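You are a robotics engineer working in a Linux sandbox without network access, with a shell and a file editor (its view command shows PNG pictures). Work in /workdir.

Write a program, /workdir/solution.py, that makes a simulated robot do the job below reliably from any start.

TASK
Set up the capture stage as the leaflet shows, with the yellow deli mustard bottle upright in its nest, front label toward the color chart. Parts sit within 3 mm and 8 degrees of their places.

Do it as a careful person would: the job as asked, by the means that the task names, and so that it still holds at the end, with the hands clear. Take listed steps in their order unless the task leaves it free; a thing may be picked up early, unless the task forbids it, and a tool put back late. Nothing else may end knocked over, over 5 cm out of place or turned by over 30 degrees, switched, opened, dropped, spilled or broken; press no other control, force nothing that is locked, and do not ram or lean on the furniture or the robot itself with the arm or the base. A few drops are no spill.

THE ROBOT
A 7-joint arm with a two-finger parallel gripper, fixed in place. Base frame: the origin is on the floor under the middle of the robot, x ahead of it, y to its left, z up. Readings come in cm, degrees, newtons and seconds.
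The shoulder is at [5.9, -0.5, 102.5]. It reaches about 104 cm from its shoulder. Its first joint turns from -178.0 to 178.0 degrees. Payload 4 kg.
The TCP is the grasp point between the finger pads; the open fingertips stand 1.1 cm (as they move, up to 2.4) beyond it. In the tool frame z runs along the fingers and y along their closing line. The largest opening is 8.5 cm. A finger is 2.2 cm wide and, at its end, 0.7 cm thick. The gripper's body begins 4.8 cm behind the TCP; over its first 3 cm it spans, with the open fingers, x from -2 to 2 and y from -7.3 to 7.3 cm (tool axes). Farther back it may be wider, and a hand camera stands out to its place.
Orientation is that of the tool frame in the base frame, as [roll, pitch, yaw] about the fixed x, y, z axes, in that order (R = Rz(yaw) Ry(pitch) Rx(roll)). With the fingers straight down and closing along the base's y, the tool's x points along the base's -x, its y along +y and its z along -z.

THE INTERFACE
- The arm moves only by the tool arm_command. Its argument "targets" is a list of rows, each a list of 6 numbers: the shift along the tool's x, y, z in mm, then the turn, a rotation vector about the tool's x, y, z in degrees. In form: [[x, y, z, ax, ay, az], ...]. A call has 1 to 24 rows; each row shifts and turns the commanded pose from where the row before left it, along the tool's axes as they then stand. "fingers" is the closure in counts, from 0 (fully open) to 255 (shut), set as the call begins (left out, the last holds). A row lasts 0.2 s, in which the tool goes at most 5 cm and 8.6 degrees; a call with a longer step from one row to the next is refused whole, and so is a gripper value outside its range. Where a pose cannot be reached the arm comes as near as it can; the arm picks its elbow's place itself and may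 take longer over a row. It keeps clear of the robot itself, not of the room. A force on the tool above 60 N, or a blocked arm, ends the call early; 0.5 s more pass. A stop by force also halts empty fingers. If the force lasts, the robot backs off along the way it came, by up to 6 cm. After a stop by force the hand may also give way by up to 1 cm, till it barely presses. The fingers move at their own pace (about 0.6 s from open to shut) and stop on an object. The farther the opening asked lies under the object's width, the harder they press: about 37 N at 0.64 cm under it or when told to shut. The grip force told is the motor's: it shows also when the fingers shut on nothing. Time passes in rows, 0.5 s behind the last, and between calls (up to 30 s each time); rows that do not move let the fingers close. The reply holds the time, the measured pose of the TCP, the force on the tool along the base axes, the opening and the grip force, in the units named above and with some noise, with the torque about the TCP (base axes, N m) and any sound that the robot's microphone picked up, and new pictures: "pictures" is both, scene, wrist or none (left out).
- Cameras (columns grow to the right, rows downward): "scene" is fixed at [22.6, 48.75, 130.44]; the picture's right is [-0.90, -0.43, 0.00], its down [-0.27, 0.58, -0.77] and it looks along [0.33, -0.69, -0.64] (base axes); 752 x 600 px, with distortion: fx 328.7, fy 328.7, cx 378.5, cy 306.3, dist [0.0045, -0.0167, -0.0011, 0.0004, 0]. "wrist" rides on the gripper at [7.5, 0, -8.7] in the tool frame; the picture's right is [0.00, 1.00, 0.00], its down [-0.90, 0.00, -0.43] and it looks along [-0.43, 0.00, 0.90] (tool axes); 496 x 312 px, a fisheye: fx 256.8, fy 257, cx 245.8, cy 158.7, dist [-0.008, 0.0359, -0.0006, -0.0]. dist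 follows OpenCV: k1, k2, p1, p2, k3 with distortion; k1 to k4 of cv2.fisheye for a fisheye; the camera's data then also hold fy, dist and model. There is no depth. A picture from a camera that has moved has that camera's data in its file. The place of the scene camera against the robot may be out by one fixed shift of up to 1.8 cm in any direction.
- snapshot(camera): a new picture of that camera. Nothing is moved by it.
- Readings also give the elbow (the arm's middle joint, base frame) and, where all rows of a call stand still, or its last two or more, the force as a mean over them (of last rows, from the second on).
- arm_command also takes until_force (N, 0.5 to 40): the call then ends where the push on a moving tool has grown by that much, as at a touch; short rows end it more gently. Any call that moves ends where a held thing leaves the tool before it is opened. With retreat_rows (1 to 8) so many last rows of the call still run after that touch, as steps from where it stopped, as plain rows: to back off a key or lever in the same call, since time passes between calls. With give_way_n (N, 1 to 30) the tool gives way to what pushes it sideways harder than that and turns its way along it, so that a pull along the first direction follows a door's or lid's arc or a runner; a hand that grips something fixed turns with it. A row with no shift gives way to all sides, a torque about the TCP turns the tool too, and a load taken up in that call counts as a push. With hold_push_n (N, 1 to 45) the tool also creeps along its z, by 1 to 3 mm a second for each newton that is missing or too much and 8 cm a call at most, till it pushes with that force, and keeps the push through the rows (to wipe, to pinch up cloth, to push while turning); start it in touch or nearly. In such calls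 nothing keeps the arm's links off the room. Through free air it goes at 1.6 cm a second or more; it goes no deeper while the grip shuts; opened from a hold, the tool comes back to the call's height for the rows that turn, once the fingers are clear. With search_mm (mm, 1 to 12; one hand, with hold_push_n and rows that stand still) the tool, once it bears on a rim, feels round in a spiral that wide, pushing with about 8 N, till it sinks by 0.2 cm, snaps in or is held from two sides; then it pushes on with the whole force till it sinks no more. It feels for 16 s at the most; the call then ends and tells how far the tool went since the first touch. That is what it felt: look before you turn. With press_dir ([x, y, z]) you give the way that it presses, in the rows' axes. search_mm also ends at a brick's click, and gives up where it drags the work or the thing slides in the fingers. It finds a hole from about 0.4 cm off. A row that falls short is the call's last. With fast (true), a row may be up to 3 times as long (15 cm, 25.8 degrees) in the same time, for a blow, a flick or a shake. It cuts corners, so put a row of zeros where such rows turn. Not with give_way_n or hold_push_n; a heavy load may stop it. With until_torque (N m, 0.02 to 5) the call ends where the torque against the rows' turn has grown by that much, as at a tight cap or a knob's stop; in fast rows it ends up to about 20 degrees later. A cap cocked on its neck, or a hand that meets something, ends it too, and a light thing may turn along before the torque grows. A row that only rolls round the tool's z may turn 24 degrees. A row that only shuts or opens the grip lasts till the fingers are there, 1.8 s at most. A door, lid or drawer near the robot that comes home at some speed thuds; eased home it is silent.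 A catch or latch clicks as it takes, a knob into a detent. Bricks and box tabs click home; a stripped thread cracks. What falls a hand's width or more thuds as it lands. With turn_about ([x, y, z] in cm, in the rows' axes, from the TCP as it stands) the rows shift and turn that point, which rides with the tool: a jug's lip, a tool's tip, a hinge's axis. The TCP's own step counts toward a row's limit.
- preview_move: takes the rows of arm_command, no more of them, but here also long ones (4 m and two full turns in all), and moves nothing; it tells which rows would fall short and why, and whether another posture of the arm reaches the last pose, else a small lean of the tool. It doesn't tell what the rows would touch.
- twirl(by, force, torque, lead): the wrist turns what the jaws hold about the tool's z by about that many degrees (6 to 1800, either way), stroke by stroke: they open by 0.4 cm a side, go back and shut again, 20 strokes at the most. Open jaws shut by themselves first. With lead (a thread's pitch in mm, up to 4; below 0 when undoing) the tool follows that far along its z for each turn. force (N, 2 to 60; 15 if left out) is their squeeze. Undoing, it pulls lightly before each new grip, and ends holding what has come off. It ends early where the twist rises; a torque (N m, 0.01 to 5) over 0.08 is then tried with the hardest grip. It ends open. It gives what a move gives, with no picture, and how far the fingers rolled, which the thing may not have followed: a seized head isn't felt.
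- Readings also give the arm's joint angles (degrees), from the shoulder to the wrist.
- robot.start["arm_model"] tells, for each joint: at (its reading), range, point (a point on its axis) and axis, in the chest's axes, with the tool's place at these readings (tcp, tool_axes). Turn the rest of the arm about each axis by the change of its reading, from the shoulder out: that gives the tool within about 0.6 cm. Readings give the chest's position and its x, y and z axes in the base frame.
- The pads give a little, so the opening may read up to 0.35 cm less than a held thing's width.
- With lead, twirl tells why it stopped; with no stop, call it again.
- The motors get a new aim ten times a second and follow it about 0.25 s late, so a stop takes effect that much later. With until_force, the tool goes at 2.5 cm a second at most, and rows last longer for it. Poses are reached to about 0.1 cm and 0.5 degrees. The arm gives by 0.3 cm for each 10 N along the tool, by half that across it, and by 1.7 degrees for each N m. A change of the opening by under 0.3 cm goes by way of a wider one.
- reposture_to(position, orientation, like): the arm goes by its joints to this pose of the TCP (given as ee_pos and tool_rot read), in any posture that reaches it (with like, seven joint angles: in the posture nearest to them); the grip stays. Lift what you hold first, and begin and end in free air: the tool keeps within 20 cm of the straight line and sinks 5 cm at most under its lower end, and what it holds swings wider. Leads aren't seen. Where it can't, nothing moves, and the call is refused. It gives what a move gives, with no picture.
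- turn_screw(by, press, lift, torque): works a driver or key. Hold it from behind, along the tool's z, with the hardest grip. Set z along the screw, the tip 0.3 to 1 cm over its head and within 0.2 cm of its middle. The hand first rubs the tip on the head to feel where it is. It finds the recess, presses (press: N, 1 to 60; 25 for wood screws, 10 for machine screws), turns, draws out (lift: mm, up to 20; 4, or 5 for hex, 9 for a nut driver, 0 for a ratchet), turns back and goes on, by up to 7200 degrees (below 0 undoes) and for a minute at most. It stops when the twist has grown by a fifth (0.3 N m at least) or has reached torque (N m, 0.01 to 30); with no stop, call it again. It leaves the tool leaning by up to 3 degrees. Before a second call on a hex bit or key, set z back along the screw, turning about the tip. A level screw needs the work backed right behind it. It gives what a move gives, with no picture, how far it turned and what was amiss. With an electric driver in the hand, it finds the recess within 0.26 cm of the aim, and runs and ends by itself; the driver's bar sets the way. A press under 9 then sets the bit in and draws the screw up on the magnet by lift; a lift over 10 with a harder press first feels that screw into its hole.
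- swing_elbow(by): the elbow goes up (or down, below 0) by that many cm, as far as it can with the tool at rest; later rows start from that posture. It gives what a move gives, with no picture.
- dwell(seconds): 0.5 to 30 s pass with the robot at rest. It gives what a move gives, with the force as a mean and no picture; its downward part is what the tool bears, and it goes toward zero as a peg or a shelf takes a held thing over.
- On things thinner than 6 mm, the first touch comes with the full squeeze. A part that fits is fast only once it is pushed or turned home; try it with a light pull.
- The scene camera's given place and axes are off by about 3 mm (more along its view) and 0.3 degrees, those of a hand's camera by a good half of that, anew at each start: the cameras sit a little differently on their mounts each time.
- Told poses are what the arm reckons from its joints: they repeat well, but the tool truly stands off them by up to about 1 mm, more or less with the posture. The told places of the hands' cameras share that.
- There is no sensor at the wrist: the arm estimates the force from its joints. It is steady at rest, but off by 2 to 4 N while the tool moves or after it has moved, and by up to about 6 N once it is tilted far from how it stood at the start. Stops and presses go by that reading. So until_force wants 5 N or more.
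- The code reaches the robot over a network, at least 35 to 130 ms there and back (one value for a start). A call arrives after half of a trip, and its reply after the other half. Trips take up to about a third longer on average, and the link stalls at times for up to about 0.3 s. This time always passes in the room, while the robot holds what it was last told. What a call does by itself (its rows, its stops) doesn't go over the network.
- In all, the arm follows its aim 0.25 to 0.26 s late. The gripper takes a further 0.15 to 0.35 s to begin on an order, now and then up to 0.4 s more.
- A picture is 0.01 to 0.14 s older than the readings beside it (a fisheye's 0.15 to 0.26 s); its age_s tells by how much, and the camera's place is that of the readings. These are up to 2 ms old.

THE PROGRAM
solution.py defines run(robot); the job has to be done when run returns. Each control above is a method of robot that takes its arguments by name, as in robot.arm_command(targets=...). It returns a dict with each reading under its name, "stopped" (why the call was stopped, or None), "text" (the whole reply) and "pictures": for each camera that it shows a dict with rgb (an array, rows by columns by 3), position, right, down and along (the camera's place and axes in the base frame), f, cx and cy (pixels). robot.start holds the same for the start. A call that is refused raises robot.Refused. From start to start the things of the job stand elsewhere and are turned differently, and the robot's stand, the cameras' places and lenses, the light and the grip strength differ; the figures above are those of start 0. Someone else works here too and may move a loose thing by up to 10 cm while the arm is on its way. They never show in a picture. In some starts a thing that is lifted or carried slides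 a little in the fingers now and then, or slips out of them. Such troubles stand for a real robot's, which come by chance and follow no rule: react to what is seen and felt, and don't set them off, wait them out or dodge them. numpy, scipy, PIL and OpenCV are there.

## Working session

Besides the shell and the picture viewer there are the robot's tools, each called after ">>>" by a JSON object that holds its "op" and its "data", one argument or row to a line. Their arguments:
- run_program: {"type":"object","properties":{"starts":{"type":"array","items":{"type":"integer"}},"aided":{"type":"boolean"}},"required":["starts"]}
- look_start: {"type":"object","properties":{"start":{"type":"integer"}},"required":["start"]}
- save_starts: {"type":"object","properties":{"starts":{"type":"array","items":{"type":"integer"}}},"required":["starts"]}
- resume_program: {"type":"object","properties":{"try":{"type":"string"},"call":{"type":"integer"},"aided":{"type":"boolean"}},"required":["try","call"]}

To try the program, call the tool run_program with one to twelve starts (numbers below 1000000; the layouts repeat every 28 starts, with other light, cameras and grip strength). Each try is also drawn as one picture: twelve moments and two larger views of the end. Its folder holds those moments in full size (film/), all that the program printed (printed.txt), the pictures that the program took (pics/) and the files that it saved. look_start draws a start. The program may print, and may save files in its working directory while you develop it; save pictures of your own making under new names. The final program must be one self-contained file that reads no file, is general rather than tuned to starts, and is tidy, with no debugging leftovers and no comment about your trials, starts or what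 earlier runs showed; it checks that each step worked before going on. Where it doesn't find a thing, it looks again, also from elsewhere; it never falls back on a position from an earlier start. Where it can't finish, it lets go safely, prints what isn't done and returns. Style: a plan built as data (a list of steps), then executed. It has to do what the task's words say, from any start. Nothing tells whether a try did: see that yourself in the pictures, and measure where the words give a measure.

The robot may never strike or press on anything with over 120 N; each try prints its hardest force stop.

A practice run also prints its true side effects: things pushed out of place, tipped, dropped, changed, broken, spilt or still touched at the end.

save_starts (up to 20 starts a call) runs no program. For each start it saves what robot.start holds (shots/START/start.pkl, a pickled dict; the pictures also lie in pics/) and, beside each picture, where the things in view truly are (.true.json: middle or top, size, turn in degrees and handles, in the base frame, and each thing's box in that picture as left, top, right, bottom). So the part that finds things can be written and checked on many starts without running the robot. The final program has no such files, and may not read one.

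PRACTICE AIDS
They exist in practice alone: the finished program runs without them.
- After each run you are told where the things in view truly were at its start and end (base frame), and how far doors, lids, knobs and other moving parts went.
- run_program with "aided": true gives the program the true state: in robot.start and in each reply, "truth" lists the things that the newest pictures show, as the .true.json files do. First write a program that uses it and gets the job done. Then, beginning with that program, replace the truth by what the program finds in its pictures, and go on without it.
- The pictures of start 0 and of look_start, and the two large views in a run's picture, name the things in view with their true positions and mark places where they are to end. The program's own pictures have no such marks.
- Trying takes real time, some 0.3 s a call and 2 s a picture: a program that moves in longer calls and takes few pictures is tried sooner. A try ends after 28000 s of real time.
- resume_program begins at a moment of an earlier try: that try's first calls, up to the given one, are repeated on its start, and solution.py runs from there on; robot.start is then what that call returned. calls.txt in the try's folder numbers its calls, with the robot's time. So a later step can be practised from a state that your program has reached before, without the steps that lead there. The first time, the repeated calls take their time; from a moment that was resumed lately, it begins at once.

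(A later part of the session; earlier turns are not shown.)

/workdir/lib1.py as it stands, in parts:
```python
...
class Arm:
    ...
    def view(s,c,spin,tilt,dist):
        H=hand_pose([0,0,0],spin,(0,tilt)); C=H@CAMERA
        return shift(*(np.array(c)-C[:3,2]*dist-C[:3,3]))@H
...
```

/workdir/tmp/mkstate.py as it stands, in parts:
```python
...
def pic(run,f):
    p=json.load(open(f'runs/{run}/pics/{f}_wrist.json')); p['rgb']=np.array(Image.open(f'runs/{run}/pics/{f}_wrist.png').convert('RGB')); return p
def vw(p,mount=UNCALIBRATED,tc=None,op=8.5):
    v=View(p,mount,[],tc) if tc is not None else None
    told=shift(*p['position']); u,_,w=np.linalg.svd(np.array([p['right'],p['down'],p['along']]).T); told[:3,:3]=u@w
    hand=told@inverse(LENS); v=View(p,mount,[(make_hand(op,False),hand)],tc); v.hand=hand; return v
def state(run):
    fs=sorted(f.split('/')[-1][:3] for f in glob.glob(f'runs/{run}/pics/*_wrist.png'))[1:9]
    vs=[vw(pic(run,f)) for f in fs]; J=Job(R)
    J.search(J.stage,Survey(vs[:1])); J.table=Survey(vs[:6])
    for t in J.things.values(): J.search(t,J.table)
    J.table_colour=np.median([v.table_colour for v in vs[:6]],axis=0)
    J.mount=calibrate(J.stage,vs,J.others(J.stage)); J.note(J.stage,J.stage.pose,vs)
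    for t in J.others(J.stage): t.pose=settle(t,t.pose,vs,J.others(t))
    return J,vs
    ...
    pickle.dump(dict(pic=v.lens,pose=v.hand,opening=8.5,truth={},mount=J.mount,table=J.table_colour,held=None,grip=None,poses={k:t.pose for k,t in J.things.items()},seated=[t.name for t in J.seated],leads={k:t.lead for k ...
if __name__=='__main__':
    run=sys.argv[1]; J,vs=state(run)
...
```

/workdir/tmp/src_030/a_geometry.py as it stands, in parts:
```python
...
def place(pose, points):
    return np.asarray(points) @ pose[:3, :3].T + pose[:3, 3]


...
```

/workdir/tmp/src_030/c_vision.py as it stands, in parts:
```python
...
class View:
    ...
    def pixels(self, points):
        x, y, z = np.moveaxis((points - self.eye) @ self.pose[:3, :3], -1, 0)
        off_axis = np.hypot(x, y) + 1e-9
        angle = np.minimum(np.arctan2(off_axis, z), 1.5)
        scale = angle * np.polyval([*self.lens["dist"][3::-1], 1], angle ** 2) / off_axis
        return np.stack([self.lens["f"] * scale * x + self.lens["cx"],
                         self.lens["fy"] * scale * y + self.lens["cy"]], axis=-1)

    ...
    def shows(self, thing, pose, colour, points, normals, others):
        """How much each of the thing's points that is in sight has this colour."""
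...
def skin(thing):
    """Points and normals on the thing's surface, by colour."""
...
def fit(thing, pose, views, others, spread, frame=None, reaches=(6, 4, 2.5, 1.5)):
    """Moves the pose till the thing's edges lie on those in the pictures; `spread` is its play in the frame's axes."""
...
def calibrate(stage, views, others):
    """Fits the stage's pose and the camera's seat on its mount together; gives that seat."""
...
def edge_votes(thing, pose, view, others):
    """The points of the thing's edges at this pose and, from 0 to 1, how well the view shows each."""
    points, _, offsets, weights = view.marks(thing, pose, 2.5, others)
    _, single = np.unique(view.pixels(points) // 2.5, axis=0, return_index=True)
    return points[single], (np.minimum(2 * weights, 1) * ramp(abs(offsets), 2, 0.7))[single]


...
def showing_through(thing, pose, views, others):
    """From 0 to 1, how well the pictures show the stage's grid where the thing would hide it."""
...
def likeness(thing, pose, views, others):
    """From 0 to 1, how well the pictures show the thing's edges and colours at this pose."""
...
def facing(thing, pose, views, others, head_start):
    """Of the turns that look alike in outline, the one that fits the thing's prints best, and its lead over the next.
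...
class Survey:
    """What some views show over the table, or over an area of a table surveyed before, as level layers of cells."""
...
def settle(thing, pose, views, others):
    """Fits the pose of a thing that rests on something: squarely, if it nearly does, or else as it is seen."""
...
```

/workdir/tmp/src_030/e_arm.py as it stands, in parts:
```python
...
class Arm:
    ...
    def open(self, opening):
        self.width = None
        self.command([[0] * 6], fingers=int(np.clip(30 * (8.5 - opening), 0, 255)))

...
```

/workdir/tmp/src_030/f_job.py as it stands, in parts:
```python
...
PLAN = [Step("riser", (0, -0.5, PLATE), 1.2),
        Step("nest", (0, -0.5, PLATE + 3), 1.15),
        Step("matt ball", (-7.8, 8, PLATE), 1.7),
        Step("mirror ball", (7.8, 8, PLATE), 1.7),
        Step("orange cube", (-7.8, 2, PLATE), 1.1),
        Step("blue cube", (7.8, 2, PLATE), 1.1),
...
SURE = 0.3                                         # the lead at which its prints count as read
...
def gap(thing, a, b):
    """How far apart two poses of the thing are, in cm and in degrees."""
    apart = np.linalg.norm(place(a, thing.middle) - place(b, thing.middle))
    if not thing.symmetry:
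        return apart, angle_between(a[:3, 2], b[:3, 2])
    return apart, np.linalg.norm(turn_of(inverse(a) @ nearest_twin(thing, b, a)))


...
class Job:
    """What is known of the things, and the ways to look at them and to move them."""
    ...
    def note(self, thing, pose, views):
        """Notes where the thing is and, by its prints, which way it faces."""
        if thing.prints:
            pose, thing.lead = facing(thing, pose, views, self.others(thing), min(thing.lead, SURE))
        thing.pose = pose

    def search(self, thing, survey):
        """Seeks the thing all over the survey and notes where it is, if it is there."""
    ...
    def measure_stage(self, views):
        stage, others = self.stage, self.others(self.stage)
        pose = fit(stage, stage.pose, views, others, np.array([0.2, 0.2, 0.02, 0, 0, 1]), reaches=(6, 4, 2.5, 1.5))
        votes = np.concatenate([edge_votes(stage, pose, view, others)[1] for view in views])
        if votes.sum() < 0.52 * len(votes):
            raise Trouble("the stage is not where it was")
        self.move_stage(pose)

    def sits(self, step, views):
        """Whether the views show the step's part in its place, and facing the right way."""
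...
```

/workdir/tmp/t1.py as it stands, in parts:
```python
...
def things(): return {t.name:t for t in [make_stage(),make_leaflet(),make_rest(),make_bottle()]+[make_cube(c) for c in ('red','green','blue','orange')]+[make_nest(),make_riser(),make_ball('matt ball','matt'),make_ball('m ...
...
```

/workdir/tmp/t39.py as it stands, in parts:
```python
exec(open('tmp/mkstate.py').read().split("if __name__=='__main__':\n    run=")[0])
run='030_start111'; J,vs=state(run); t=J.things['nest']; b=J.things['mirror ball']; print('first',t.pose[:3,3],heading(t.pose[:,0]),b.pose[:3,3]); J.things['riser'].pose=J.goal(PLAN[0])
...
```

```bash
cd /workdir && cat src/c_vision.py | sed -n 1,300p
```

```text
# ---------------------------------------------------------------- seeing

# log(red / green) and log(blue / green) against the table top, and how widely they scatter
TINTS = [("table", 0, 0, 0.04), ("plain", 0.11, -0.13, 0.04), ("wood", 0.31, -0.5, 0.06),
         ("yellow", 0.22, -0.9, 0.15), ("yellow", 0.3, -1.45, 0.2),
         ("orange", 0.55, -0.55, 0.11), ("orange", 0.7, -1.1, 0.18),
         ("red", 0.85, -0.16, 0.17), ("red", 1.4, -0.2, 0.25),
         ("green", -0.42, -0.48, 0.14), ("green", -0.9, -0.8, 0.25),
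         ("blue", -0.22, 0.32, 0.1), ("blue", -0.6, 0.55, 0.2)]
WORK_AREA = (28, 104), (-52, 82)
CELL = 0.5
PROP = 0.8                                         # a part this near to another thing may rest on it
FREE = np.array([1.5, 1.5, 1.5, 20, 20, 20])       # the play of a pose that nothing is known of, in cm and degrees


def cells_of(area):
    return np.stack(np.meshgrid(*(np.arange(*span, CELL) for span in area), [0], indexing="ij"), -1)[:, :, 0]


CELLS = cells_of(WORK_AREA)


def cell_of(points):
    index = ((points[:, :2] - CELLS[0, 0, :2]) / CELL).round().astype(int)
    return tuple(np.clip(index, 0, np.array(CELLS.shape[:2]) - 1).T)


def sample(image, pixels):
    pixels = np.asarray(pixels, np.float32)
    flat = pixels.reshape(-1, 2)
    rows = np.pad(flat, ((0, 1024 - len(flat) % 1024), (0, 0))).reshape(-1, 1024, 2)
    values = cv2.remap(image, rows, None, cv2.INTER_LINEAR, borderMode=cv2.BORDER_REPLICATE)
    return values.reshape(-1, *image.shape[2:])[:len(flat)].reshape(*pixels.shape[:-1], *image.shape[2:])


def ramp(values, start, end):
    return np.clip((values - start) / (end - start), 0, 1)


class View:
    """A picture of the wrist camera. `covers` are the (thing, pose) pairs that ride with it and hide the room."""

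    def __init__(self, picture, mount, covers, table_colour=None):
        self.lens, self.covers = picture, covers
        u, _, v = np.linalg.svd(np.array([picture["right"], picture["down"], picture["along"]]).T)
        self.told = shift(*picture["position"])
        self.told[:3, :3] = u @ v
        self.pose = self.told @ mount
        rgb = cv2.GaussianBlur(picture["rgb"].astype(np.float32), (0, 0), 0.6)
        logs = np.log(rgb + 8)
        self.table_colour = self.find_table_colour(logs) if table_colour is None else table_colour
        red, green, blue = rgb.transpose(2, 0, 1) / np.exp(self.table_colour.mean())
        self.shades = np.dstack([(red + green + blue) / 3, 1.5 * (red - green), 1.5 * blue - 0.75 * (red + green)])
        self.colours = self.sort_colours(logs - self.table_colour, ramp(rgb, 235, 250))

    @property
    def eye(self):
        return self.pose[:3, 3]

    def pixels(self, points):
        x, y, z = np.moveaxis((points - self.eye) @ self.pose[:3, :3], -1, 0)
        off_axis = np.hypot(x, y) + 1e-9
        angle = np.minimum(np.arctan2(off_axis, z), 1.5)
        scale = angle * np.polyval([*self.lens["dist"][3::-1], 1], angle ** 2) / off_axis
        return np.stack([self.lens["f"] * scale * x + self.lens["cx"],
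                         self.lens["fy"] * scale * y + self.lens["cy"]], axis=-1)

    def frames(self, pixels):
        return np.all((pixels > 3) & (pixels < np.array(self.lens["rgb"].shape[1::-1]) - 4), axis=-1)

    def sees(self, points, others=(), but=None):
        seen = self.frames(self.pixels(points))
        for thing, pose in [*self.covers, *((thing, thing.pose) for thing in others)]:
            if thing is not but and seen.any():
                grown = 0.15 if thing.name == "hand" else -0.03
                seen[seen] = ~thing.blocks(pose, self.eye, points[seen], 1.0, grown)
        return seen

    def find_table_colour(self, logs):
        """The table top is the bluest wide surface."""
        points = patch((40, 90), (-30, 60), (TABLE, TABLE), 60)
        colours = sample(logs, self.pixels(points[self.sees(points)]))
        colours = colours[colours[:, 1] > np.percentile(colours[:, 1], 80) - 0.7]
        blueness = colours[:, 2] - colours[:, 0]
        return np.median(colours[abs(blueness - np.percentile(blueness, 80)) < 0.05], axis=0)

    @staticmethod
    def sort_colours(logs, clipped):
        """For each colour, a picture of how much each pixel belongs to it. Where red is clipped, it may be redder."""
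        light, redness, blueness = logs.mean(axis=2), logs[..., 0] - logs[..., 1], logs[..., 2] - logs[..., 1]
        warm = np.maximum(ramp(redness, 0.11, 0.21), ramp(blueness, -0.25, -0.38))
        colours = collections.defaultdict(float)
        for more in 0, 0.25, 0.45:
            odds = collections.defaultdict(float)
            for name, a, b, width in TINTS:
                apart = np.hypot(redness + more * warm * clipped[..., 0] - a, blueness - b)
                odds[name] += np.exp(-apart / width) / width ** 2
            total = sum(odds.values())
            colours.update({name: np.maximum(colours[name], value / total) for name, value in odds.items()})
        plain, table, lit = np.maximum(colours["plain"], clipped.min(axis=2)), colours["table"], ramp(light, -0.8, -0.5)
        untinted = ramp(np.ptp(logs + clipped * (logs.max(axis=2, keepdims=True) - logs), axis=2), 0.14, 0.07)
        busy = ramp(cv2.GaussianBlur(abs(light - cv2.GaussianBlur(light, (0, 0), 1.5)), (0, 0), 1.2), 0.02, 0.05)
        colours.update(plain=plain, black=(plain + table) * (1 - lit), metal=plain * ramp(light, -1.0, -0.6), busy=busy,
                       matt=plain * ramp(light, -1.2, -0.7) * (1 - busy), white=plain * ramp(light, -0.7, -0.1),
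                       colourful=1 - plain - table - colours["wood"], grey=plain + table * (1 - lit),
                       ink=1 - (table + colours["wood"]) * lit,
                       blank=np.maximum(1 - lit, plain * ramp(light, -0.05, -0.3)) * (1 - busy),
                       light=ramp(light, -0.9, -0.2), dark=1 - lit, bare=table * ramp(light, -1.3, -0.8),
                       top=np.maximum(table, untinted))
        for name in *CUBE_COLOURS, "yellow":
            own = colours[name]
            colours.update({f"smooth {name}": own * (1 - busy), f"patterned {name}": own * busy,
                            f"not {name}": 1 - own})
        return {name: np.uint8(255 * np.clip(share, 0, 1)) for name, share in colours.items()}

    def colour(self, name):
        return self.colours[name] / np.float32(255)

    def paint(self, picture, points, value):
        """Fills the outline of a convex piece in a picture of this view."""
        pixels = self.pixels(points)
        if self.frames(pixels).any():
            cv2.fillConvexPoly(picture, cv2.convexHull(pixels.round().astype(np.int32)), value)

    def clear_of(self, covers, margin):
        """A mask of the pixels that these (thing, pose) pairs do not cover."""
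        clear = np.pad(np.ones(np.array(self.shades.shape[:2]) - 2, np.uint8), 1)
        for thing, pose in covers:
            for solid in thing.solids:
                self.paint(clear, place(pose, solid.corners), 0)
        return cv2.erode(clear, np.ones((2 * margin + 1,) * 2)).astype(np.float32)

    def news(self, colours, others, table_top):
        """A picture for each colour: above zero where nothing known explains it, below where all is as known."""
        kinds, lines = np.zeros((2, *self.shades.shape[:2]), np.uint8)
        expected = [0, self.colour("bare")]
        self.paint(kinds, table_top, 1)
        for deck in (other for other in others if other.deck):
            for solid in deck.solids:
                self.paint(kinds, place(deck.pose, solid.corners), len(expected) * (solid is deck.solids[0]))
            expected.append(self.colour(deck.solids[0].colour.replace("black", "dark")))
            for line in [] if deck.lines is None else deck.lines:
                self.paint(lines, place(deck.pose, line[:3] + np.outer((-2.3, 0, 2.3), line[3:6])), 1)
        expected = np.where(cv2.dilate(lines, np.ones((5, 5))), 1 - self.colour("blank"), np.choose(kinds, expected))
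        inside = (kinds > 0) * (cv2.morphologyEx(kinds, cv2.MORPH_GRADIENT, np.ones((5, 5))) == 0)
        clear = inside * self.clear_of(self.covers, 3)
        clear *= self.clear_of([(other, other.pose) for other in others if not other.deck], 2)
        news = np.float32([np.maximum(self.colour(colour) - expected, -0.6) * clear for colour in colours])
        return ndimage.gaussian_filter(news, (0, 1, 1))

    def marks(self, thing, pose, reach, others):
        """Seeks the thing's edges and lines within `reach` pixels.

        Gives their points, how many pixels each moves per cm, how far off it was found and how clearly."""
        eye = place(inverse(pose), self.eye)
        points, directions = outline(thing, eye, 3 * np.linalg.norm(eye - thing.middle) / self.lens["f"])
        kinds = np.zeros(len(points))
        if thing.lines is not None:
            at, along, normals, kind = np.hsplit(thing.lines, [3, 6, 9])
            shown = ((unit(eye - at) * normals).sum(axis=1) > 0.25) & ~thing.blocks(np.eye(4), eye, at + 0.02 * normals)
            points, directions = np.r_[points, at[shown]], np.r_[directions, along[shown]]
            kinds = np.r_[kinds, kind[shown, 0]]
        points, directions = place(pose, points), directions @ pose[:3, :3].T
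        seen = self.sees(points, others, thing)
        points, directions, kinds = points[seen], directions[seen], kinds[seen, None]
        pixels = self.pixels(points)
        moves = np.stack([self.pixels(points + step) - pixels for step in 0.01 * np.eye(3)], axis=-1) / 0.01
        along = unit(np.einsum("nij,nj->ni", moves, directions))
        across = along[:, ::-1] * [1, -1]
        offsets = np.arange(-reach - 2.5, reach + 2.6, 0.5)
        cuts = pixels[:, None] + offsets[:, None] * across[:, None]
        profile = np.mean([sample(self.shades, cuts + side * along[:, None]) for side in (-1.2, 0, 1.2)], axis=0)
        ridge = profile[:, 4:-4, 0] - (profile[:, :-8, 0] + profile[:, 8:, 0]) / 2
        response = np.where(kinds, kinds * ridge, np.linalg.norm(profile[:, 5:-3] - profile[:, 3:-5], axis=2))
        before, here, after, offsets = response[:, :-2], response[:, 1:-1], response[:, 2:], offsets[5:-5]
        clarity = np.where((here >= before) & (here >= after) & (here > 0.015), here / (abs(here) + 0.06), 0)
        best = np.arange(len(points)), (clarity * np.exp(-(offsets / reach) ** 2)).argmax(axis=1)
        found = offsets + 0.25 * np.clip((before - after) / np.minimum(before - 2 * here + after, -1e-9), -1, 1)
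        weights = clarity[best] * np.where(kinds[:, 0] > 0, 4, 1)
        return points, np.einsum("ni,nij->nj", across, moves), found[best], weights

    def shows(self, thing, pose, colour, points, normals, others):
        """How much each of the thing's points that is in sight has this colour."""
        eye = place(inverse(pose), self.eye)
        faces_eye = (unit(eye - points) * normals).sum(axis=1) > 0.4
        points = (points + 0.03 * normals)[faces_eye & keeps_colour(colour, normals @ pose[2, :3])]
        points = place(pose, points[~thing.blocks(np.eye(4), eye, points, 0.98)])
        return sample(self.colours[colour], self.pixels(points[self.sees(points, others, thing)])) / 255


def outline(thing, eye, spacing):
    """Points and directions of the thing's edges that show from the eye, in the thing's frame."""
    found = []
    for solid in thing.solids:
        points, directions, _ = solid.edges(eye, spacing)
        outward = unit(np.cross(directions, points - eye))
        outward *= np.sign(((points - solid.middle) * outward).sum(axis=1, keepdims=True))
        shown = np.ones(len(points), bool)
        for other in thing.solids:
            if other is solid:
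                continue
            if solid.smooth and other.smooth:
                shown &= ~other.blocks(eye, points + 0.02 * outward, np.inf)
            else:
                shown &= ~other.blocks(eye, points, 0.999, -0.005)
        found.append(np.hstack([points, directions])[shown])
    return np.hsplit(np.vstack(found), 2)


@functools.lru_cache
def skin(thing):
    """Points and normals on the thing's surface, by colour."""
    found = {}
    for solid in thing.solids:
        if solid.colour:
            found.setdefault(solid.colour, []).append(np.hstack(solid.surface(min(solid.radius / 4, thing.radius / 6))))
    for colour, points, normal in thing.paints:
        found.setdefault(colour, []).append(np.hstack([points, np.tile(normal, (len(points), 1))]))
    return {colour: np.hsplit(np.vstack(parts), 2) for colour, parts in found.items()}


def keeps_colour(colour, rise):
    """Metal faces mirror the table unless their normals rise."""
    return (rise > 0.5) | (colour != "metal")


def sensitivity(frame, points, gradients):
    """Pixels per cm and per degree as the points are moved along and turned about the frame's axes."""
    levers = np.cross(points - frame[:3, 3], gradients)
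    return np.hstack([gradients @ frame[:3, :3], np.radians(levers @ frame[:3, :3])])


def solve(rows, offsets, weights, spread, so_far, tolerance):
    """A least squares step that heeds outliers little and keeps the sum of the steps near its `spread`."""
    prior, step = 1 / np.maximum(spread, 1e-4) ** 2, np.zeros(len(spread))
    for _ in range(8):
        heed = weights / (1 + ((offsets - rows @ step) / tolerance) ** 2)
        step = np.linalg.solve(rows.T @ (rows * heed[:, None]) + np.diag(prior),
                               rows.T @ (heed * offsets) - prior * so_far)
    return step


def fit(thing, pose, views, others, spread, frame=None, reaches=(6, 4, 2.5, 1.5)):
    """Moves the pose till the thing's edges lie on those in the pictures; `spread` is its play in the frame's axes."""
    frame = shift(*place(pose, thing.middle)) if frame is None else frame
    first, moved = pose, np.zeros(6)
    for reach in reaches:
        marks = [view.marks(thing, pose, reach, others) for view in views]
        points, gradients, offsets, weights = map(np.concatenate, zip(*marks))
        weights = weights * 30 * len(views) / (weights.sum() + 30 * len(views))    # neighbouring points err alike
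        rows = sensitivity(frame @ shift(*moved[:3]), points, gradients)
        moved += solve(rows, offsets, weights, spread, moved, reach / 3)
        pose = frame @ shift(*moved[:3]) @ turn(*moved[3:]) @ inverse(frame) @ first
    return pose


def calibrate(stage, views, others):
    """Fits the stage's pose and the camera's seat on its mount together; gives that seat."""
    spread = np.array([2, 2, 0.01, 0, 0, 10, 0.2, 0.2, 0.2, 0.2, 0.2, 0.2])
    first, moved = stage.pose, np.zeros(12)
    for reach in (5, 4, 2.5, 1.5, 1.5):
        rows, offsets, weights = [], [], []
        for view in views:
            points, gradients, offset, weight = view.marks(stage, stage.pose, reach, others)
            rows.append(np.hstack([sensitivity(stage.pose, points, gradients),
                                   -sensitivity(view.pose, points, gradients)]))
            offsets.append(offset)
            weights.append(weight)
        moved += solve(np.vstack(rows), np.concatenate(offsets), np.concatenate(weights), spread, moved, reach / 4)
        stage.pose, mount = first @ shift(*moved[:3]) @ turn(*moved[3:6]), shift(*moved[6:9]) @ turn(*moved[9:])
        for view in views:
            view.pose = view.told @ mount
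    return mount


def edge_votes(thing, pose, view, others):
    """The points of the thing's edges at this pose and, from 0 to 1, how well the view shows each."""
    points, _, offsets, weights = view.marks(thing, pose, 2.5, others)
    _, single = np.unique(view.pixels(points) // 2.5, axis=0, return_index=True)
    return points[single], (np.minimum(2 * weights, 1) * ramp(abs(offsets), 2, 0.7))[single]


def colour_vote(thing, pose, views, others):
    """From 0 to 1, how well the pictures show the worst of the thing's colours; mere ink only for lack of others."""
    shown = {colour: np.concatenate([view.shows(thing, pose, colour, *surface, others) for view in views])
             for colour, surface in skin(thing).items()}
    means = {colour: values.mean() for colour, values in shown.items() if len(values) > 3}
    ink = means.pop("ink", 0)
    return np.sqrt(max(min(means.values(), default=0.5 * ink), 0))


def showing_through(thing, pose, views, others):
    """From 0 to 1, how well the pictures show the stage's grid where the thing would hide it."""
    hidden, middle = [0.0] * 3, place(pose, thing.middle)
    for other, view in itertools.product(others, views):
        if other.deck and other.lines is not None and other.distance(other.pose, middle) < thing.radius:
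            points, votes = edge_votes(other, other.pose, view, others)
            hidden += list(votes[thing.blocks(pose, view.eye, points, 1.0, -0.1)])
```

```bash
cd /workdir && cat src/c_vision.py | sed -n 300,540p
```

```text
            hidden += list(votes[thing.blocks(pose, view.eye, points, 1.0, -0.1)])
    return np.mean(hidden)


def likeness(thing, pose, views, others):
    """From 0 to 1, how well the pictures show the thing's edges and colours at this pose."""
    votes = np.concatenate([edge_votes(thing, pose, view, others)[1] for view in views])
    like = votes.sum() / (len(votes) + 3) * colour_vote(thing, pose, views, others)
    if like and "blank" in skin(thing):
        like *= ramp(showing_through(thing, pose, views, others), 0.75, 0.45)
    return like


def facing(thing, pose, views, others, head_start):
    """Of the turns that look alike in outline, the one that fits the thing's prints best, and its lead over the next.

    In doubt it is the one nearest to how the thing was before, or else the most upright."""
    def agreement(pose):
        shown = np.concatenate([view.shows(thing, pose, colour, points, normal, others)
                                for view in views for colour, points, normal in thing.prints])
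        return shown.sum() / (len(shown) + 5)
    poses = [pose, *(pose @ about(thing.middle, turn(*flip)) for flip in thing.flips)]
    scores = np.array([agreement(pose) for pose in poses])
    scores[0] += head_start
    before = np.diag([0, 0, 2]) if thing.pose is None else thing.pose[:3, :3]
    best = (scores + [0.02 * np.sum(pose[:3, :3] * before) for pose in poses]).argmax()
    return poses[best], max(scores[best] - np.delete(scores, best).max(), 0)


def gap_to_others(thing, pose, others):
    """How near the thing at this pose comes to another; below zero where it reaches into one or lies under one."""
    points = place(pose, np.vstack([thing.middle, *(points for points, _ in skin(thing).values())]))
    return min((other.distance(other.pose, np.r_[points, points + 0.6 * UP]).min() for other in others), default=np.inf)


def nearest_lie(thing, pose):
    """The way of lying squarely that is nearest to the pose, and the angle between the two."""
    lie = max([np.eye(4), *thing.lies], key=lambda lie: lie[2, :3] @ pose[2, :3])
    return lie, angle_between(lie[2, :3], pose[2, :3])


def is_possible(thing, pose, others):
    """Whether a part can be at this pose: not within anything, and leaning only if it has something to lean on."""
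    apart, sunk = gap_to_others(thing, pose, others), TABLE - place(pose, thing.corners)[:, 2].min()
    return apart > -0.45 and sunk < 0.55 and (apart < PROP or nearest_lie(thing, pose)[1] < 3)


class Survey:
    """What some views show over the table, or over an area of a table surveyed before, as level layers of cells."""

    def __init__(self, views, table=None, area=WORK_AREA):
        self.views, self.layers, self.whole = views, {}, table or self
        self.cells = cells_of(area)
        self.clear = [view.clear_of(view.covers, 3) for view in views]
        self.bare = self.layer("table", TABLE) > 0.6
        if table:
            self.table_top = table.table_top[cell_of(self.cells.reshape(-1, 3))].reshape(self.bare.shape)
        else:
            wide = np.argwhere(ndimage.binary_opening(self.layer("top", TABLE) > 0.6, np.ones((7, 7))))
            hull = cv2.convexHull(wide[:, ::-1].astype(np.int32))
            top = cv2.fillConvexPoly(np.zeros(self.bare.shape, np.uint8), hull, 1)
            self.table_top = cv2.erode(top, np.ones((5, 5)))
        self.in_reach = (self.table_top > 0) & (np.linalg.norm((self.cells - SHOULDER)[..., :2], axis=-1) < 92)

    def rule_out(self, points):
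        """Parts are not to be sought at these points."""
        for point in points:
            self.in_reach &= np.linalg.norm((self.cells - point)[..., :2], axis=-1) > 3

    def layer(self, colour, height):
        """How much of the colour the views show at each cell at this height."""
        if (colour, height) not in self.layers:
            shown, looks = 0, 0.2
            for view, clear in zip(self.views, self.clear):
                pixels = view.pixels(self.cells + height * UP)
                in_sight = sample(clear, pixels)
                shown, looks = shown + in_sight * sample(view.colour(colour), pixels), looks + in_sight
            self.layers[colour, height] = shown / looks
        return self.layers[colour, height]

    def candidates(self, thing, lie, count, others, yaws=None):
        """The likeliest poses of the thing in this lie: its colours where it is, and not just beside it."""
        probes = []
        for colour, (points, normals) in skin(thing).items():
            points, normals = place(lie, points), normals @ lie[:3, :3].T
            inside = points[(normals[:, 2] > -0.3) & keeps_colour(colour, normals[:, 2])]
            beside = (points + min(0.7 * thing.radius, 1.3) * unit(normals * [1, 1, 0]))[abs(normals[:, 2]) < 0.6]
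            beside = beside[thing.distance(lie, beside) > 0.6]
            for group, sign in (inside, 1), (beside, -0.8):
                group = group[::len(group) // 50 + 1]
                probes += [(colour, point, sign / len(group)) for point in group]
        if yaws is None:
            repeats = {0: 360, 1: 2}.get(thing.symmetry, thing.symmetry)
            span = 360 / repeats if lie[2, 2] > 0.99 and thing.name != "chart" else 360
            yaws = np.arange(0, span, min(15, 70 / thing.radius))
        level = max(1, round(thing.radius / 6))
        margin = int(thing.radius / CELL * 2) + 6
        keys = [(colour, TABLE + level * round((point[2] - TABLE) / level)) for colour, point, _ in probes]
        padded = {key: np.pad(self.layer(*key), margin, mode="edge") for key in set(keys)}
        rows, columns = self.cells.shape[:2]
        scores = np.zeros((len(yaws), rows, columns), np.float32)
        for score, yaw in zip(scores, yaws):
            steps = (place(turn(z=yaw), [point for _, point, _ in probes])[:, :2] / CELL).round().astype(int) + margin
            for key, (i, j), (_, _, weight) in zip(keys, steps, probes):
                score += np.float32(weight) * padded[key][i:i + rows, j:j + columns]
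        best = scores.max(axis=0) / len({colour for colour, _, _ in probes})
        where = self.in_reach if thing.holds else self.table_top > 0
        peaks = np.argwhere((best == ndimage.maximum_filter(best, 7)) & where & (best > 0.05))
        peaks = sorted(map(tuple, peaks), key=lambda peak: -best[peak])
        finds = ((best[i, j], shift(*self.cells[i, j]) @ turn(z=yaws[scores[:, i, j].argmax()]) @ lie)
                 for i, j in peaks)
        taken = [other for other in others if not (other.deck and thing.holds)]
        free = ((score, pose) for score, pose in finds
                if all(other.distance(other.pose, place(pose, thing.middle)) > 0.5 for other in taken))
        return list(itertools.islice(free, count))

    def evidence(self, colours, others, heights):
        """The views' mean news by colour, cell and height."""
        evidence = np.zeros((len(colours), *self.bare.shape, len(heights)), np.float32)
        for view in self.views:
            pictures = view.news(colours, others, CELLS[self.whole.table_top > 0] + TABLE * UP)
            for k, height in enumerate(heights):
                pixels = view.pixels(self.cells + height * UP)
                evidence[..., k] += [sample(picture, pixels) for picture in pictures]
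        return evidence / len(self.views)

    def landings(self, thing, others, count):
        """The poses, in any attitude on the table or on other things, in which the thing best explains the views."""
        groups = [points[::len(points) // 24 + 1] for points, _ in skin(thing).values()]
        corners = thing.corners[::len(thing.corners) // 24 + 1]
        points = np.vstack([*groups, corners]) - thing.middle
        kinds = np.concatenate([np.full(len(group), k) for k, group in enumerate(groups)])
        weights = 1 / np.bincount(kinds)[kinds] / len(groups)
        step = max(CELL, thing.radius / 8)
        evidence = self.evidence(list(skin(thing)), others, TABLE + np.arange(0, 2 * thing.radius + 7, step))
        floor = ndimage.minimum_filter(Room(others).heights, 3)
        strongest = ndimage.gaussian_filter(np.maximum(evidence, 0).sum(axis=0), 1).max(axis=2)
        chance = strongest ** 4 * self.in_reach + 1e-12
        random = np.random.default_rng(len(self.views))

        def dropped(spots, attitudes):
            """The scores of the thing when let down at the spots in these attitudes, and where its middle ends."""
            turned = (attitudes.as_matrix() @ points.T).transpose(0, 2, 1) + spots[:, None] * [1, 1, 0]
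            lift = (floor[cell_of(turned.reshape(-1, 3))].reshape(len(spots), -1) - turned[..., 2]).max(axis=1)
            lying = turned[:, :len(kinds)] + (lift - TABLE)[:, None, None] * UP - self.cells[0, 0]
            index = np.clip((lying / [CELL, CELL, step]).round().astype(int), 0, np.array(evidence.shape[1:]) - 1)
            return evidence[(kinds, *index.transpose(2, 0, 1))] @ weights, np.c_[spots[:, :2], lift]

        def distinct(scores, spots, attitudes, count):
            """The best few of which no two are alike."""
            order = np.argsort(-scores)[:1500]
            axes, kept = attitudes[order].as_matrix()[:, :, 2 * (not thing.symmetry):], []
            left = np.ones(len(order), bool)
            while left.any() and len(kept) < count:
                k = left.argmax()
                kept.append(order[k])
                left &= ((np.linalg.norm(spots[order] - spots[order[k]], axis=1) > 2)
                         | (abs((axes * axes[k]).sum(axis=1)).min(axis=1) < 0.93))
            return kept

        spots = random.choice(self.cells.reshape(-1, 3), 12000, p=chance.ravel() / chance.sum(dtype=float))
        spots, attitudes = spots + random.normal(0, thing.radius / 4, spots.shape), Rotation.random(len(spots), random)
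        scores, spots = dropped(spots, attitudes)
        for play in 1, 0.7, 0.5, 0.3, 0.2:
            parents = np.repeat(distinct(scores, spots, attitudes, 60), 100)
            changes = random.normal(0, play, (len(parents), 6)) * (np.arange(len(parents)) % 100 > 0)[:, None]
            attitudes = Rotation.from_rotvec(0.3 * changes[:, 3:]) * attitudes[parents]
            scores, spots = dropped(spots[parents] + changes[:, :3], attitudes)
        return [shift(*spots[k]) @ turn(*attitudes[k].as_rotvec(degrees=True)) @ shift(*-thing.middle)
                for k in distinct(scores, spots, attitudes, count) if scores[k] > 0.03]

    def best(self, thing, others, yaws=None):
        """The likeness and the pose of the best find of the thing: upright, else lying, else in any attitude."""
        views, finds = self.views, [(0.0, 0.0, None)]

        def judge(pose):
            pose = settle(thing, pose, views, others)
            like = likeness(thing, pose, views, others)
            if thing.holds:
                in_sight = max(view.sees(place(pose, thing.probes), others).mean() for view in views)
                like *= ramp(in_sight, 0.3, 0.6) * is_possible(thing, pose, others)
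            return like, pose

        def found():
            return max(finds, key=lambda find: find[1] and find[0])

        for lie in [np.eye(4), *thing.lies]:
            for score, rough in self.candidates(thing, shift(z=TABLE) @ lie, 6, others, yaws):
                if score + 0.85 < found()[0]:
                    break
                for twist in (0, -25, 25) if thing.radius < 11 and (thing.symmetry or lie[2, 2] < 0.9) else (0,):
                    like, pose = judge(about(place(rough, thing.middle), turn(z=twist)) @ rough)
                    finds.append((like + score, like, pose))
                    if not 0.2 < like < 0.75:
                        break
            if found()[1] > 0.7:
                break
        _, like, pose = found()
        if thing.holds and len(views) > 1 and like < 0.7:
            for rough in self.landings(thing, others, 10):
                rough = fit(thing, rough, views, others, FREE / 2, reaches=(8, 6, 4, 3, 2))
                for flip in ((0, 0, 0), *thing.flips) if thing.paints else ((0, 0, 0),):
                    other_like, other_pose = judge(rough @ about(thing.middle, turn(*flip)))
                    if other_like > like + 0.04:
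                        like, pose = other_like, other_pose
        return like, pose


def ground(point, things):
    """The height of what lies under the point."""
    decks = [thing.deck for thing in things
             if thing.deck and thing.solids[0].distance(place(inverse(thing.pose), point) * [1, 1, 0] + 0.1 * UP) < 0]
    return TABLE + max(decks, default=0)


def unrolled(thing, pose):
    """A round thing that is tipped is taken as rolled so that its y is level."""
    return pose @ turn(z=heading(-pose[2])) if not thing.symmetry and pose[2, 2] < 0.9999 else pose


def settle(thing, pose, views, others):
    """Fits the pose of a thing that rests on something: squarely, if it nearly does, or else as it is seen."""
    pose = unrolled(thing, pose)
    lie, lean = nearest_lie(thing, pose)
    middle, height = place(pose, thing.middle), place(lie, thing.middle)[2]
    if (lean > 3 or middle[2] - height > ground(middle, others) + 0.5) and gap_to_others(thing, pose, others) < PROP:
        return unrolled(thing, fit(thing, pose, views, others, np.array([1, 1, 0.15, 3, 3, 10])))
    pose = about(middle, swing_to(pose[:3, :3] @ lie[2, :3], UP)) @ pose
    spread = np.array([1, 1, 0, 0, 0, 10 if thing.symmetry or lie[2, 2] < 0.9 else 0])
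    for reaches in (16, 11, 8) if thing.radius > 20 else (7, 5), (5, 3, 2, 1.5):
        middle = place(pose, thing.middle)
        pose = shift(z=(TABLE if thing.radius > 11 else ground(middle, others)) + height - middle[2]) @ pose
        pose = fit(thing, pose, views, others, spread, reaches=reaches)
    return pose
```

```bash
cd /workdir && cat > tmp/sheet.py <<'E'
import sys,glob
from PIL import Image,ImageDraw
num=lambda f:int(f.split('/')[-1].split('_')[0])
fs=sorted(glob.glob(f'runs/{sys.argv[1]}/pics/*_wrist.png'),key=num); a,b=int(sys.argv[2]),int(sys.argv[3]); fs=fs[a:b]
W,H=372,234; im=Image.new('RGB',(W*4,H*((len(fs)+3)//4)))
for k,f in enumerate(fs):
    p=Image.open(f).convert('RGB').resize((W,H)); ImageDraw.Draw(p).text((3,3),str(num(f)),fill=(255,255,0)); im.paste(p,((k%4)*W,(k//4)*H))
im.save('tmp/a.png')
E
cat runs/032_start126/printed.txt | head -30; ls runs/032_start126/pics | grep wrist.png | sed 's/_.*//' | sort -n | head -110 | tr '\n' ' '; head -3 runs/032_start126/calls.txt | cut -c1-200
```

```text
last look: it is not to be seen
last look: it is not to be seen
chart: it is not to be seen
chart: it is not to be seen
chart: it is not to be seen
chart: it is not to be seen
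chart: it is not to be seen
chart: it is not to be seen
chart: it is not to be seen
chart: it is not to be seen
chart: it is not to be seen
chart: there is no way to grip it and bring it to its place
chart: it is not to be seen
chart: there is no way to grip it and bring it to its place
chart: giving up
Not done: chart.
000 005 009 011 014 016 019 022 026 031 040 043 045 054 061 070 075 077 086 094 102 104 107 115 122 130 133 136 143 149 157 162 164 172 180 187 192 194 202 208 216 219 221 229 237 244 249 251 258 266 273 276 279 286 294 301 304 306 314 318 320 324 327 331 336 341 345 350 354 359 363 367 372 379 383 385 392 397 399 402 405 410 414 419 423 428 432 434 436 438 440 443 446 449 452 456 458 460 462 464 468 470 472 474 476 478 480 482 486 489 1 1.0 s arm_command
2 2.0 s arm_command
3 10.8 s reposture_to
```

```bash
cd /workdir && python3 tmp/sheet.py 032_start126 64 88
```

```text
(no output)
```

View /workdir/tmp/a.png

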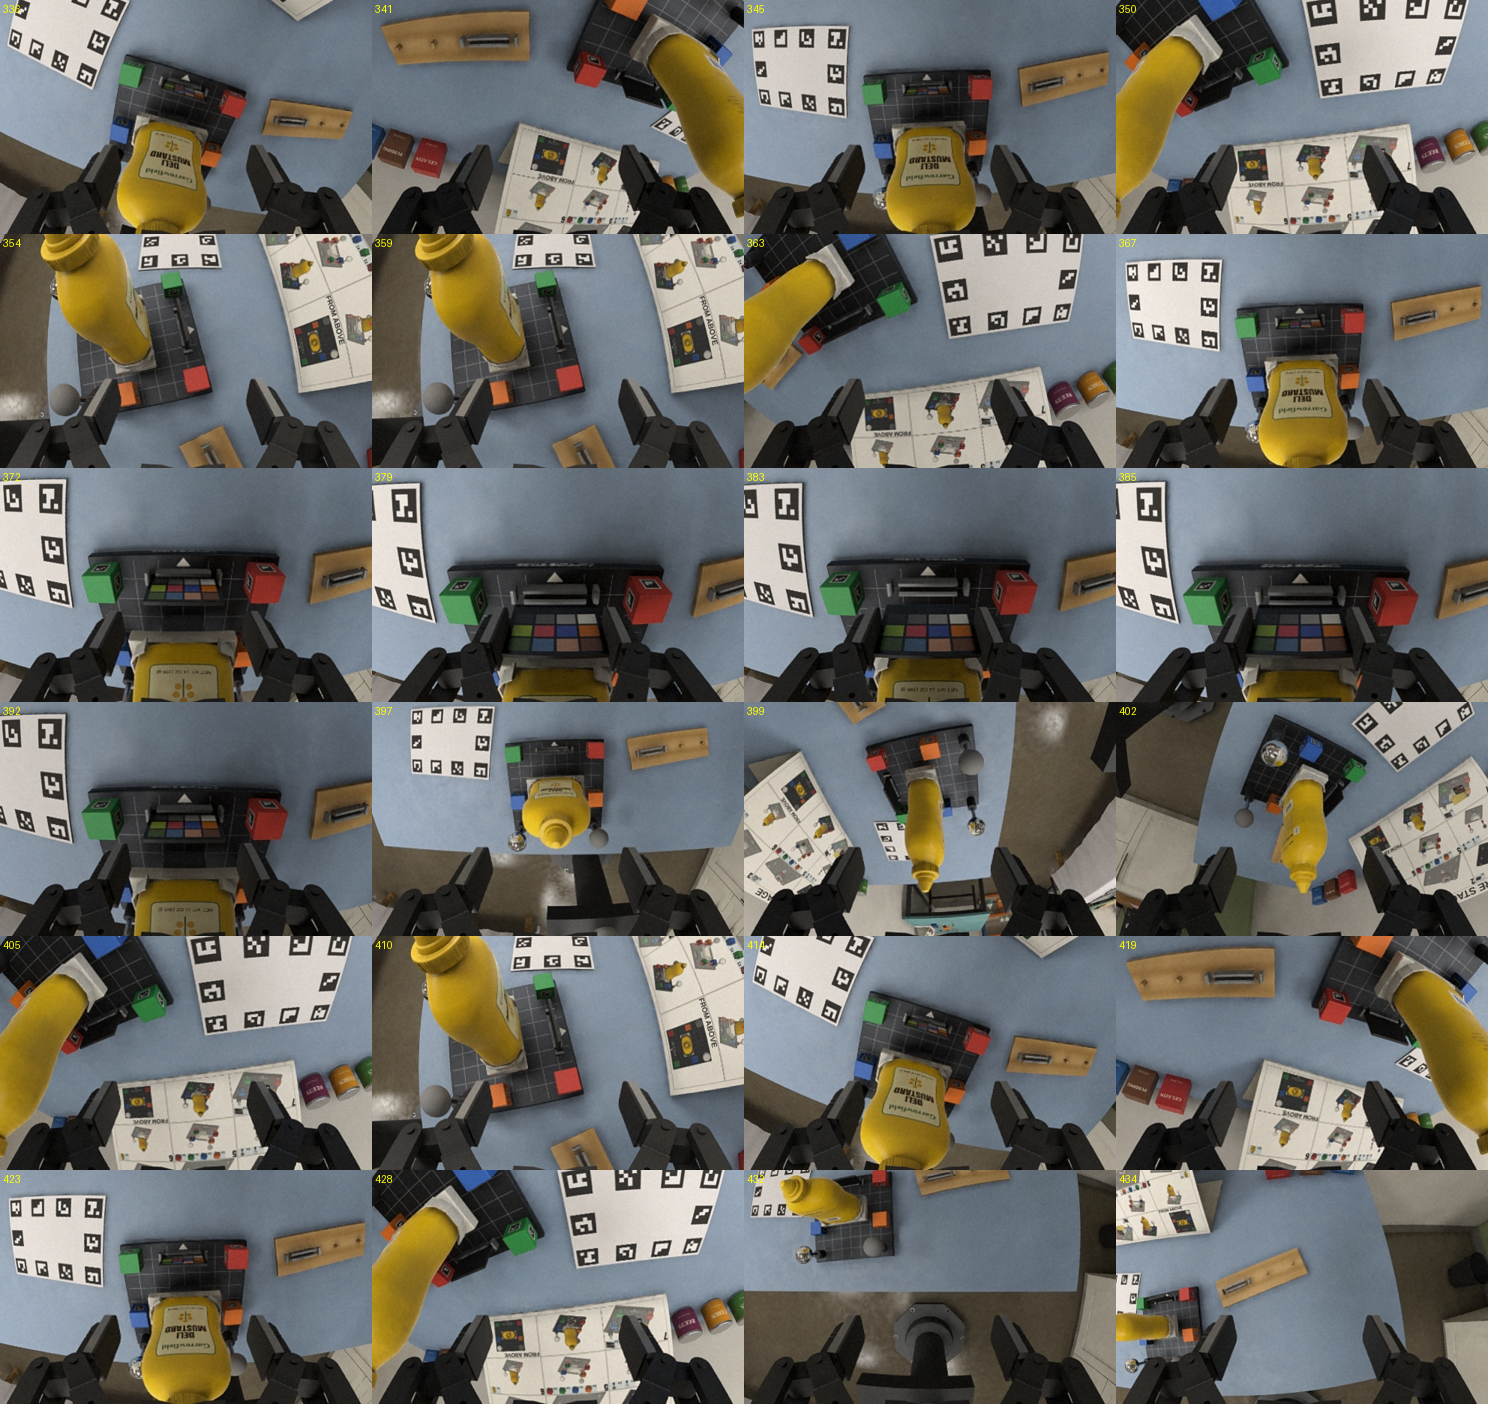

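```bash
cd /workdir && grep -n "def make_chart" -A22 src/b_things.py && cat > tmp/t40.py <<'E'
exec(open('tmp/mkstate.py').read().split("if __name__=='__main__'")[0])
run='032_start126'
def state(run):
    fs=sorted((f.split('/')[-1].split('_')[0] for f in glob.glob(f'runs/{run}/pics/*_wrist.png')),key=int)[1:9]
    vs=[vw(pic(run,f)) for f in fs]; J=Job(R)
    J.search(J.stage,Survey(vs[:1])); J.table=Survey(vs[:6])
    for t in J.things.values(): J.search(t,J.table)
    J.table_colour=np.median([v.table_colour for v in vs[:6]],axis=0)
    J.mount=calibrate(J.stage,vs,J.others(J.stage)); J.note(J.stage,J.stage.pose,vs)
    for t in J.others(J.stage): t.pose=settle(t,t.pose,vs,J.others(t))
    return J,vs
J,vs=state(run)
for s in PLAN:
    t=J.things[s.part]; t.pose=J.goal(s); J.seated.add(t); t.lead=SURE
step=PLAN[-1]; part=J.things['chart']
for names in ['306','314,318,320','324','324,327','324,327,331','392','397,399,402','405','405,410','405,410,414','414','423','367','345']:
    views=[vw(pic(run,f),J.mount,J.table_colour) for f in names.split(',')]
    try: J.measure_stage(views)
    except Trouble as e: print(e)
    goal=J.goal(step)
    others, play = J.others(part), np.array([0.5, 0.5, 0.01, 0, 0, 5 if part.symmetry else 0])
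    pose = fit(part, goal, views, others, play, reaches=(5, 3, 2, 1.5))
    faced, lead = facing(part, pose, views, others, min(part.lead, SURE))
    votes = np.concatenate([edge_votes(part, pose, view, others)[1] for view in views])
    shown = {colour: np.concatenate([view.shows(part, pose, colour, *surface, others) for view in views]) for colour, surface in skin(part).items()}
    print(names,np.array(gap(part,faced,goal)),'lead %.2f'%lead,'like %.2f'%likeness(part,pose,views,others),'edges %.2f/%d'%(votes.mean(),len(votes)),{k:(len(v),round(float(v.mean()),2) if len(v) else None) for k,v in shown.items()},'thr %.2f'%showing_through(part,pose,views,others),J.sits(step,views))
E
python3 tmp/t40.py
```

```text
164:def make_chart():
165-    def face(xs, zs):
166-        return np.array(list(itertools.product(xs, [-0.2], zs)))
167-    columns, rows = 1.45 * np.arange(-1.5, 2), 3.0 + 1.2 * np.arange(-1, 2)
168-    xs, zs = np.add.outer(columns, [-0.45, -0.15, 0.15, 0.45]).ravel(), np.add.outer(rows, [-0.3, 0, 0.3]).ravel()
169-    lines = np.vstack([strokes(face((-1.45, 0, 1.45), zs), UP, -BACK, -1),
170-                       strokes(face(xs, (2.4, 3.6)), RIGHT, -BACK, -1),
171-                       strokes(face((-2.82, 2.82), zs[3:]), UP, -BACK, 0),
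172-                       strokes(face(xs[:12], [1.26]), RIGHT, -BACK, 0)])
173-    paints = [("colourful", np.vstack([face(xs[1::2], zs[3:6]), face(xs[[5, 6, 13, 14]], zs[6:])]), -BACK),
174-              ("grey", face(xs[:12:2], zs[:3]), -BACK),
175-              ("blank", patch((-2.6, 2.6), (0.2, 0.2), (0.9, 4.1), 6), BACK)]
176-    holds = [Hold(6.4, 3.4, 1.3, 1.6, (90, 270), (0, -0.5, 0.5)),
177-             *(Hold(6.4, height, 1.0, 0.3, (90, 270), cost=2) for height in (1.3, 2.2)),
178-             *(Hold(5.0, height, 1.0, -np.inf, (90, 270), cost=3, frame=about(2.5 * UP, turn(y=90)))
179-               for height in (1, 2.5, 4)),
180-             Hold(0.4, 3.0, 0.8, 0.3, (0, 180), (0, -1.5, 1.5), cost=9)]
181-    card = box((-3.16, 3.16), (-0.2, 0.2), (0.03, 4.97), colour="ink")
182-    return Thing("chart", [card], prints=paints, paints=paints, lines=lines, holds=holds,
183-                 flips=((0, 0, 180), (0, 180, 0), (180, 0, 0)), tips=OTHER_FACES)
184-
185-
186-def make_rest():
306 [0.28 0.18] lead 0.37 like 0.14 edges 0.51/216 {'ink': (71, 1.0), 'colourful': (36, 0.13), 'grey': (18, 0.98), 'blank': (0, None)} thr 0.51 False
314,318,320 [0.09 0.2 ] lead 1.08 like 0.74 edges 0.78/282 {'ink': (80, 0.91), 'colourful': (36, 0.91), 'grey': (18, 0.98), 'blank': (0, None)} thr 0.39 True
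324 [0.14 0.69] lead 0.04 like 0.18 edges 0.65/46 {'ink': (66, 0.97), 'colourful': (0, None), 'grey': (0, None), 'blank': (31, 0.09)} thr 0.19 False
324,327 [0.1 0.1] lead 0.08 like 0.28 edges 0.73/124 {'ink': (99, 0.97), 'colourful': (0, None), 'grey': (0, None), 'blank': (44, 0.15)} thr 0.14 False
324,327,331 [0.1  0.63] lead 0.07 like 0.29 edges 0.74/180 {'ink': (111, 0.97), 'colourful': (0, None), 'grey': (0, None), 'blank': (46, 0.16)} thr 0.20 False
392 [0.05 0.23] lead 1.08 like 0.65 edges 0.86/190 {'ink': (66, 0.98), 'colourful': (36, 0.91), 'grey': (18, 0.98), 'blank': (0, None)} thr 0.51 True
397,399,402 [0.08 0.44] lead 0.01 like 0.17 edges 0.69/146 {'ink': (81, 0.95), 'colourful': (0, None), 'grey': (0, None), 'blank': (31, 0.06)} thr 0.36 False
405 [0.31 2.25] lead 0.05 like 0.20 edges 0.59/76 {'ink': (61, 0.94), 'colourful': (0, None), 'grey': (0, None), 'blank': (29, 0.13)} thr 0.15 False
405,410 [0.09 0.02] lead 0.15 like 0.34 edges 0.71/139 {'ink': (40, 0.98), 'colourful': (0, None), 'grey': (0, None), 'blank': (13, 0.24)} thr 0.22 False
405,410,414 [0.08 0.16] lead 0.18 like 0.35 edges 0.71/258 {'ink': (45, 0.98), 'colourful': (0, None), 'grey': (0, None), 'blank': (13, 0.24)} thr 0.42 False
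414 [0.06 0.07] lead 0.30 like 0.00 edges 0.78/116 {'ink': (6, 1.0), 'colourful': (0, None), 'grey': (0, None), 'blank': (0, None)} thr 0.76 False
423 [0.06 0.3 ] lead 0.30 like 0.02 edges 0.80/123 {'ink': (6, 1.0), 'colourful': (0, None), 'grey': (0, None), 'blank': (0, None)} thr 0.74 False
367 [0.05 0.15] lead 0.30 like 0.14 edges 0.78/118 {'ink': (6, 1.0), 'colourful': (0, None), 'grey': (0, None), 'blank': (0, None)} thr 0.67 False
345 [0.06 0.51] lead 0.30 like 0.08 edges 0.74/120 {'ink': (6, 1.0), 'colourful': (0, None), 'grey': (0, None), 'blank': (0, None)} thr 0.71 False
```

```bash
cd /workdir && cat >> tmp/t40.py <<'E'
import cv2
tiles=[]
for f in ['324','397','399','402','405','410','414','419','423']:
    v=vw(pic(run,f),J.mount,J.table_colour); goal=J.goal(step)
    c=v.pixels(place(goal,part.middle)); S=4; W,H=60,42
    rgb=v.lens['rgb']; M=np.float32([[S,0,-S*(c[0]-W)],[0,S,-S*(c[1]-H)]])
    a=cv2.warpAffine(np.uint8(255*(rgb/255.)**0.6),M,(2*W*S,2*H*S),flags=cv2.INTER_CUBIC)
    b=cv2.warpAffine(np.dstack([v.colours['busy'],v.colours['blank'],v.colours['dark']]),M,(2*W*S,2*H*S),flags=cv2.INTER_NEAREST)
    for p in v.pixels(place(goal,part.corners)):
        q=tuple(int(x) for x in (M@[*p,1])); cv2.circle(a,q,2,(255,0,255),-1); cv2.circle(b,q,3,(255,255,255),-1)
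    cv2.putText(a,f,(3,15),0,0.5,(255,255,0),1)
    tiles.append(np.hstack([a,b]))
tiles.append(tiles[0]*0)
im=np.vstack([np.hstack(tiles[k:k+2]) for k in range(0,10,2)])
Image.fromarray(im).resize((im.shape[1]*3//4,im.shape[0]*3//4)).save('tmp/a.png')
E
python3 tmp/t40.py >/dev/null
```

```text
(no output)
```

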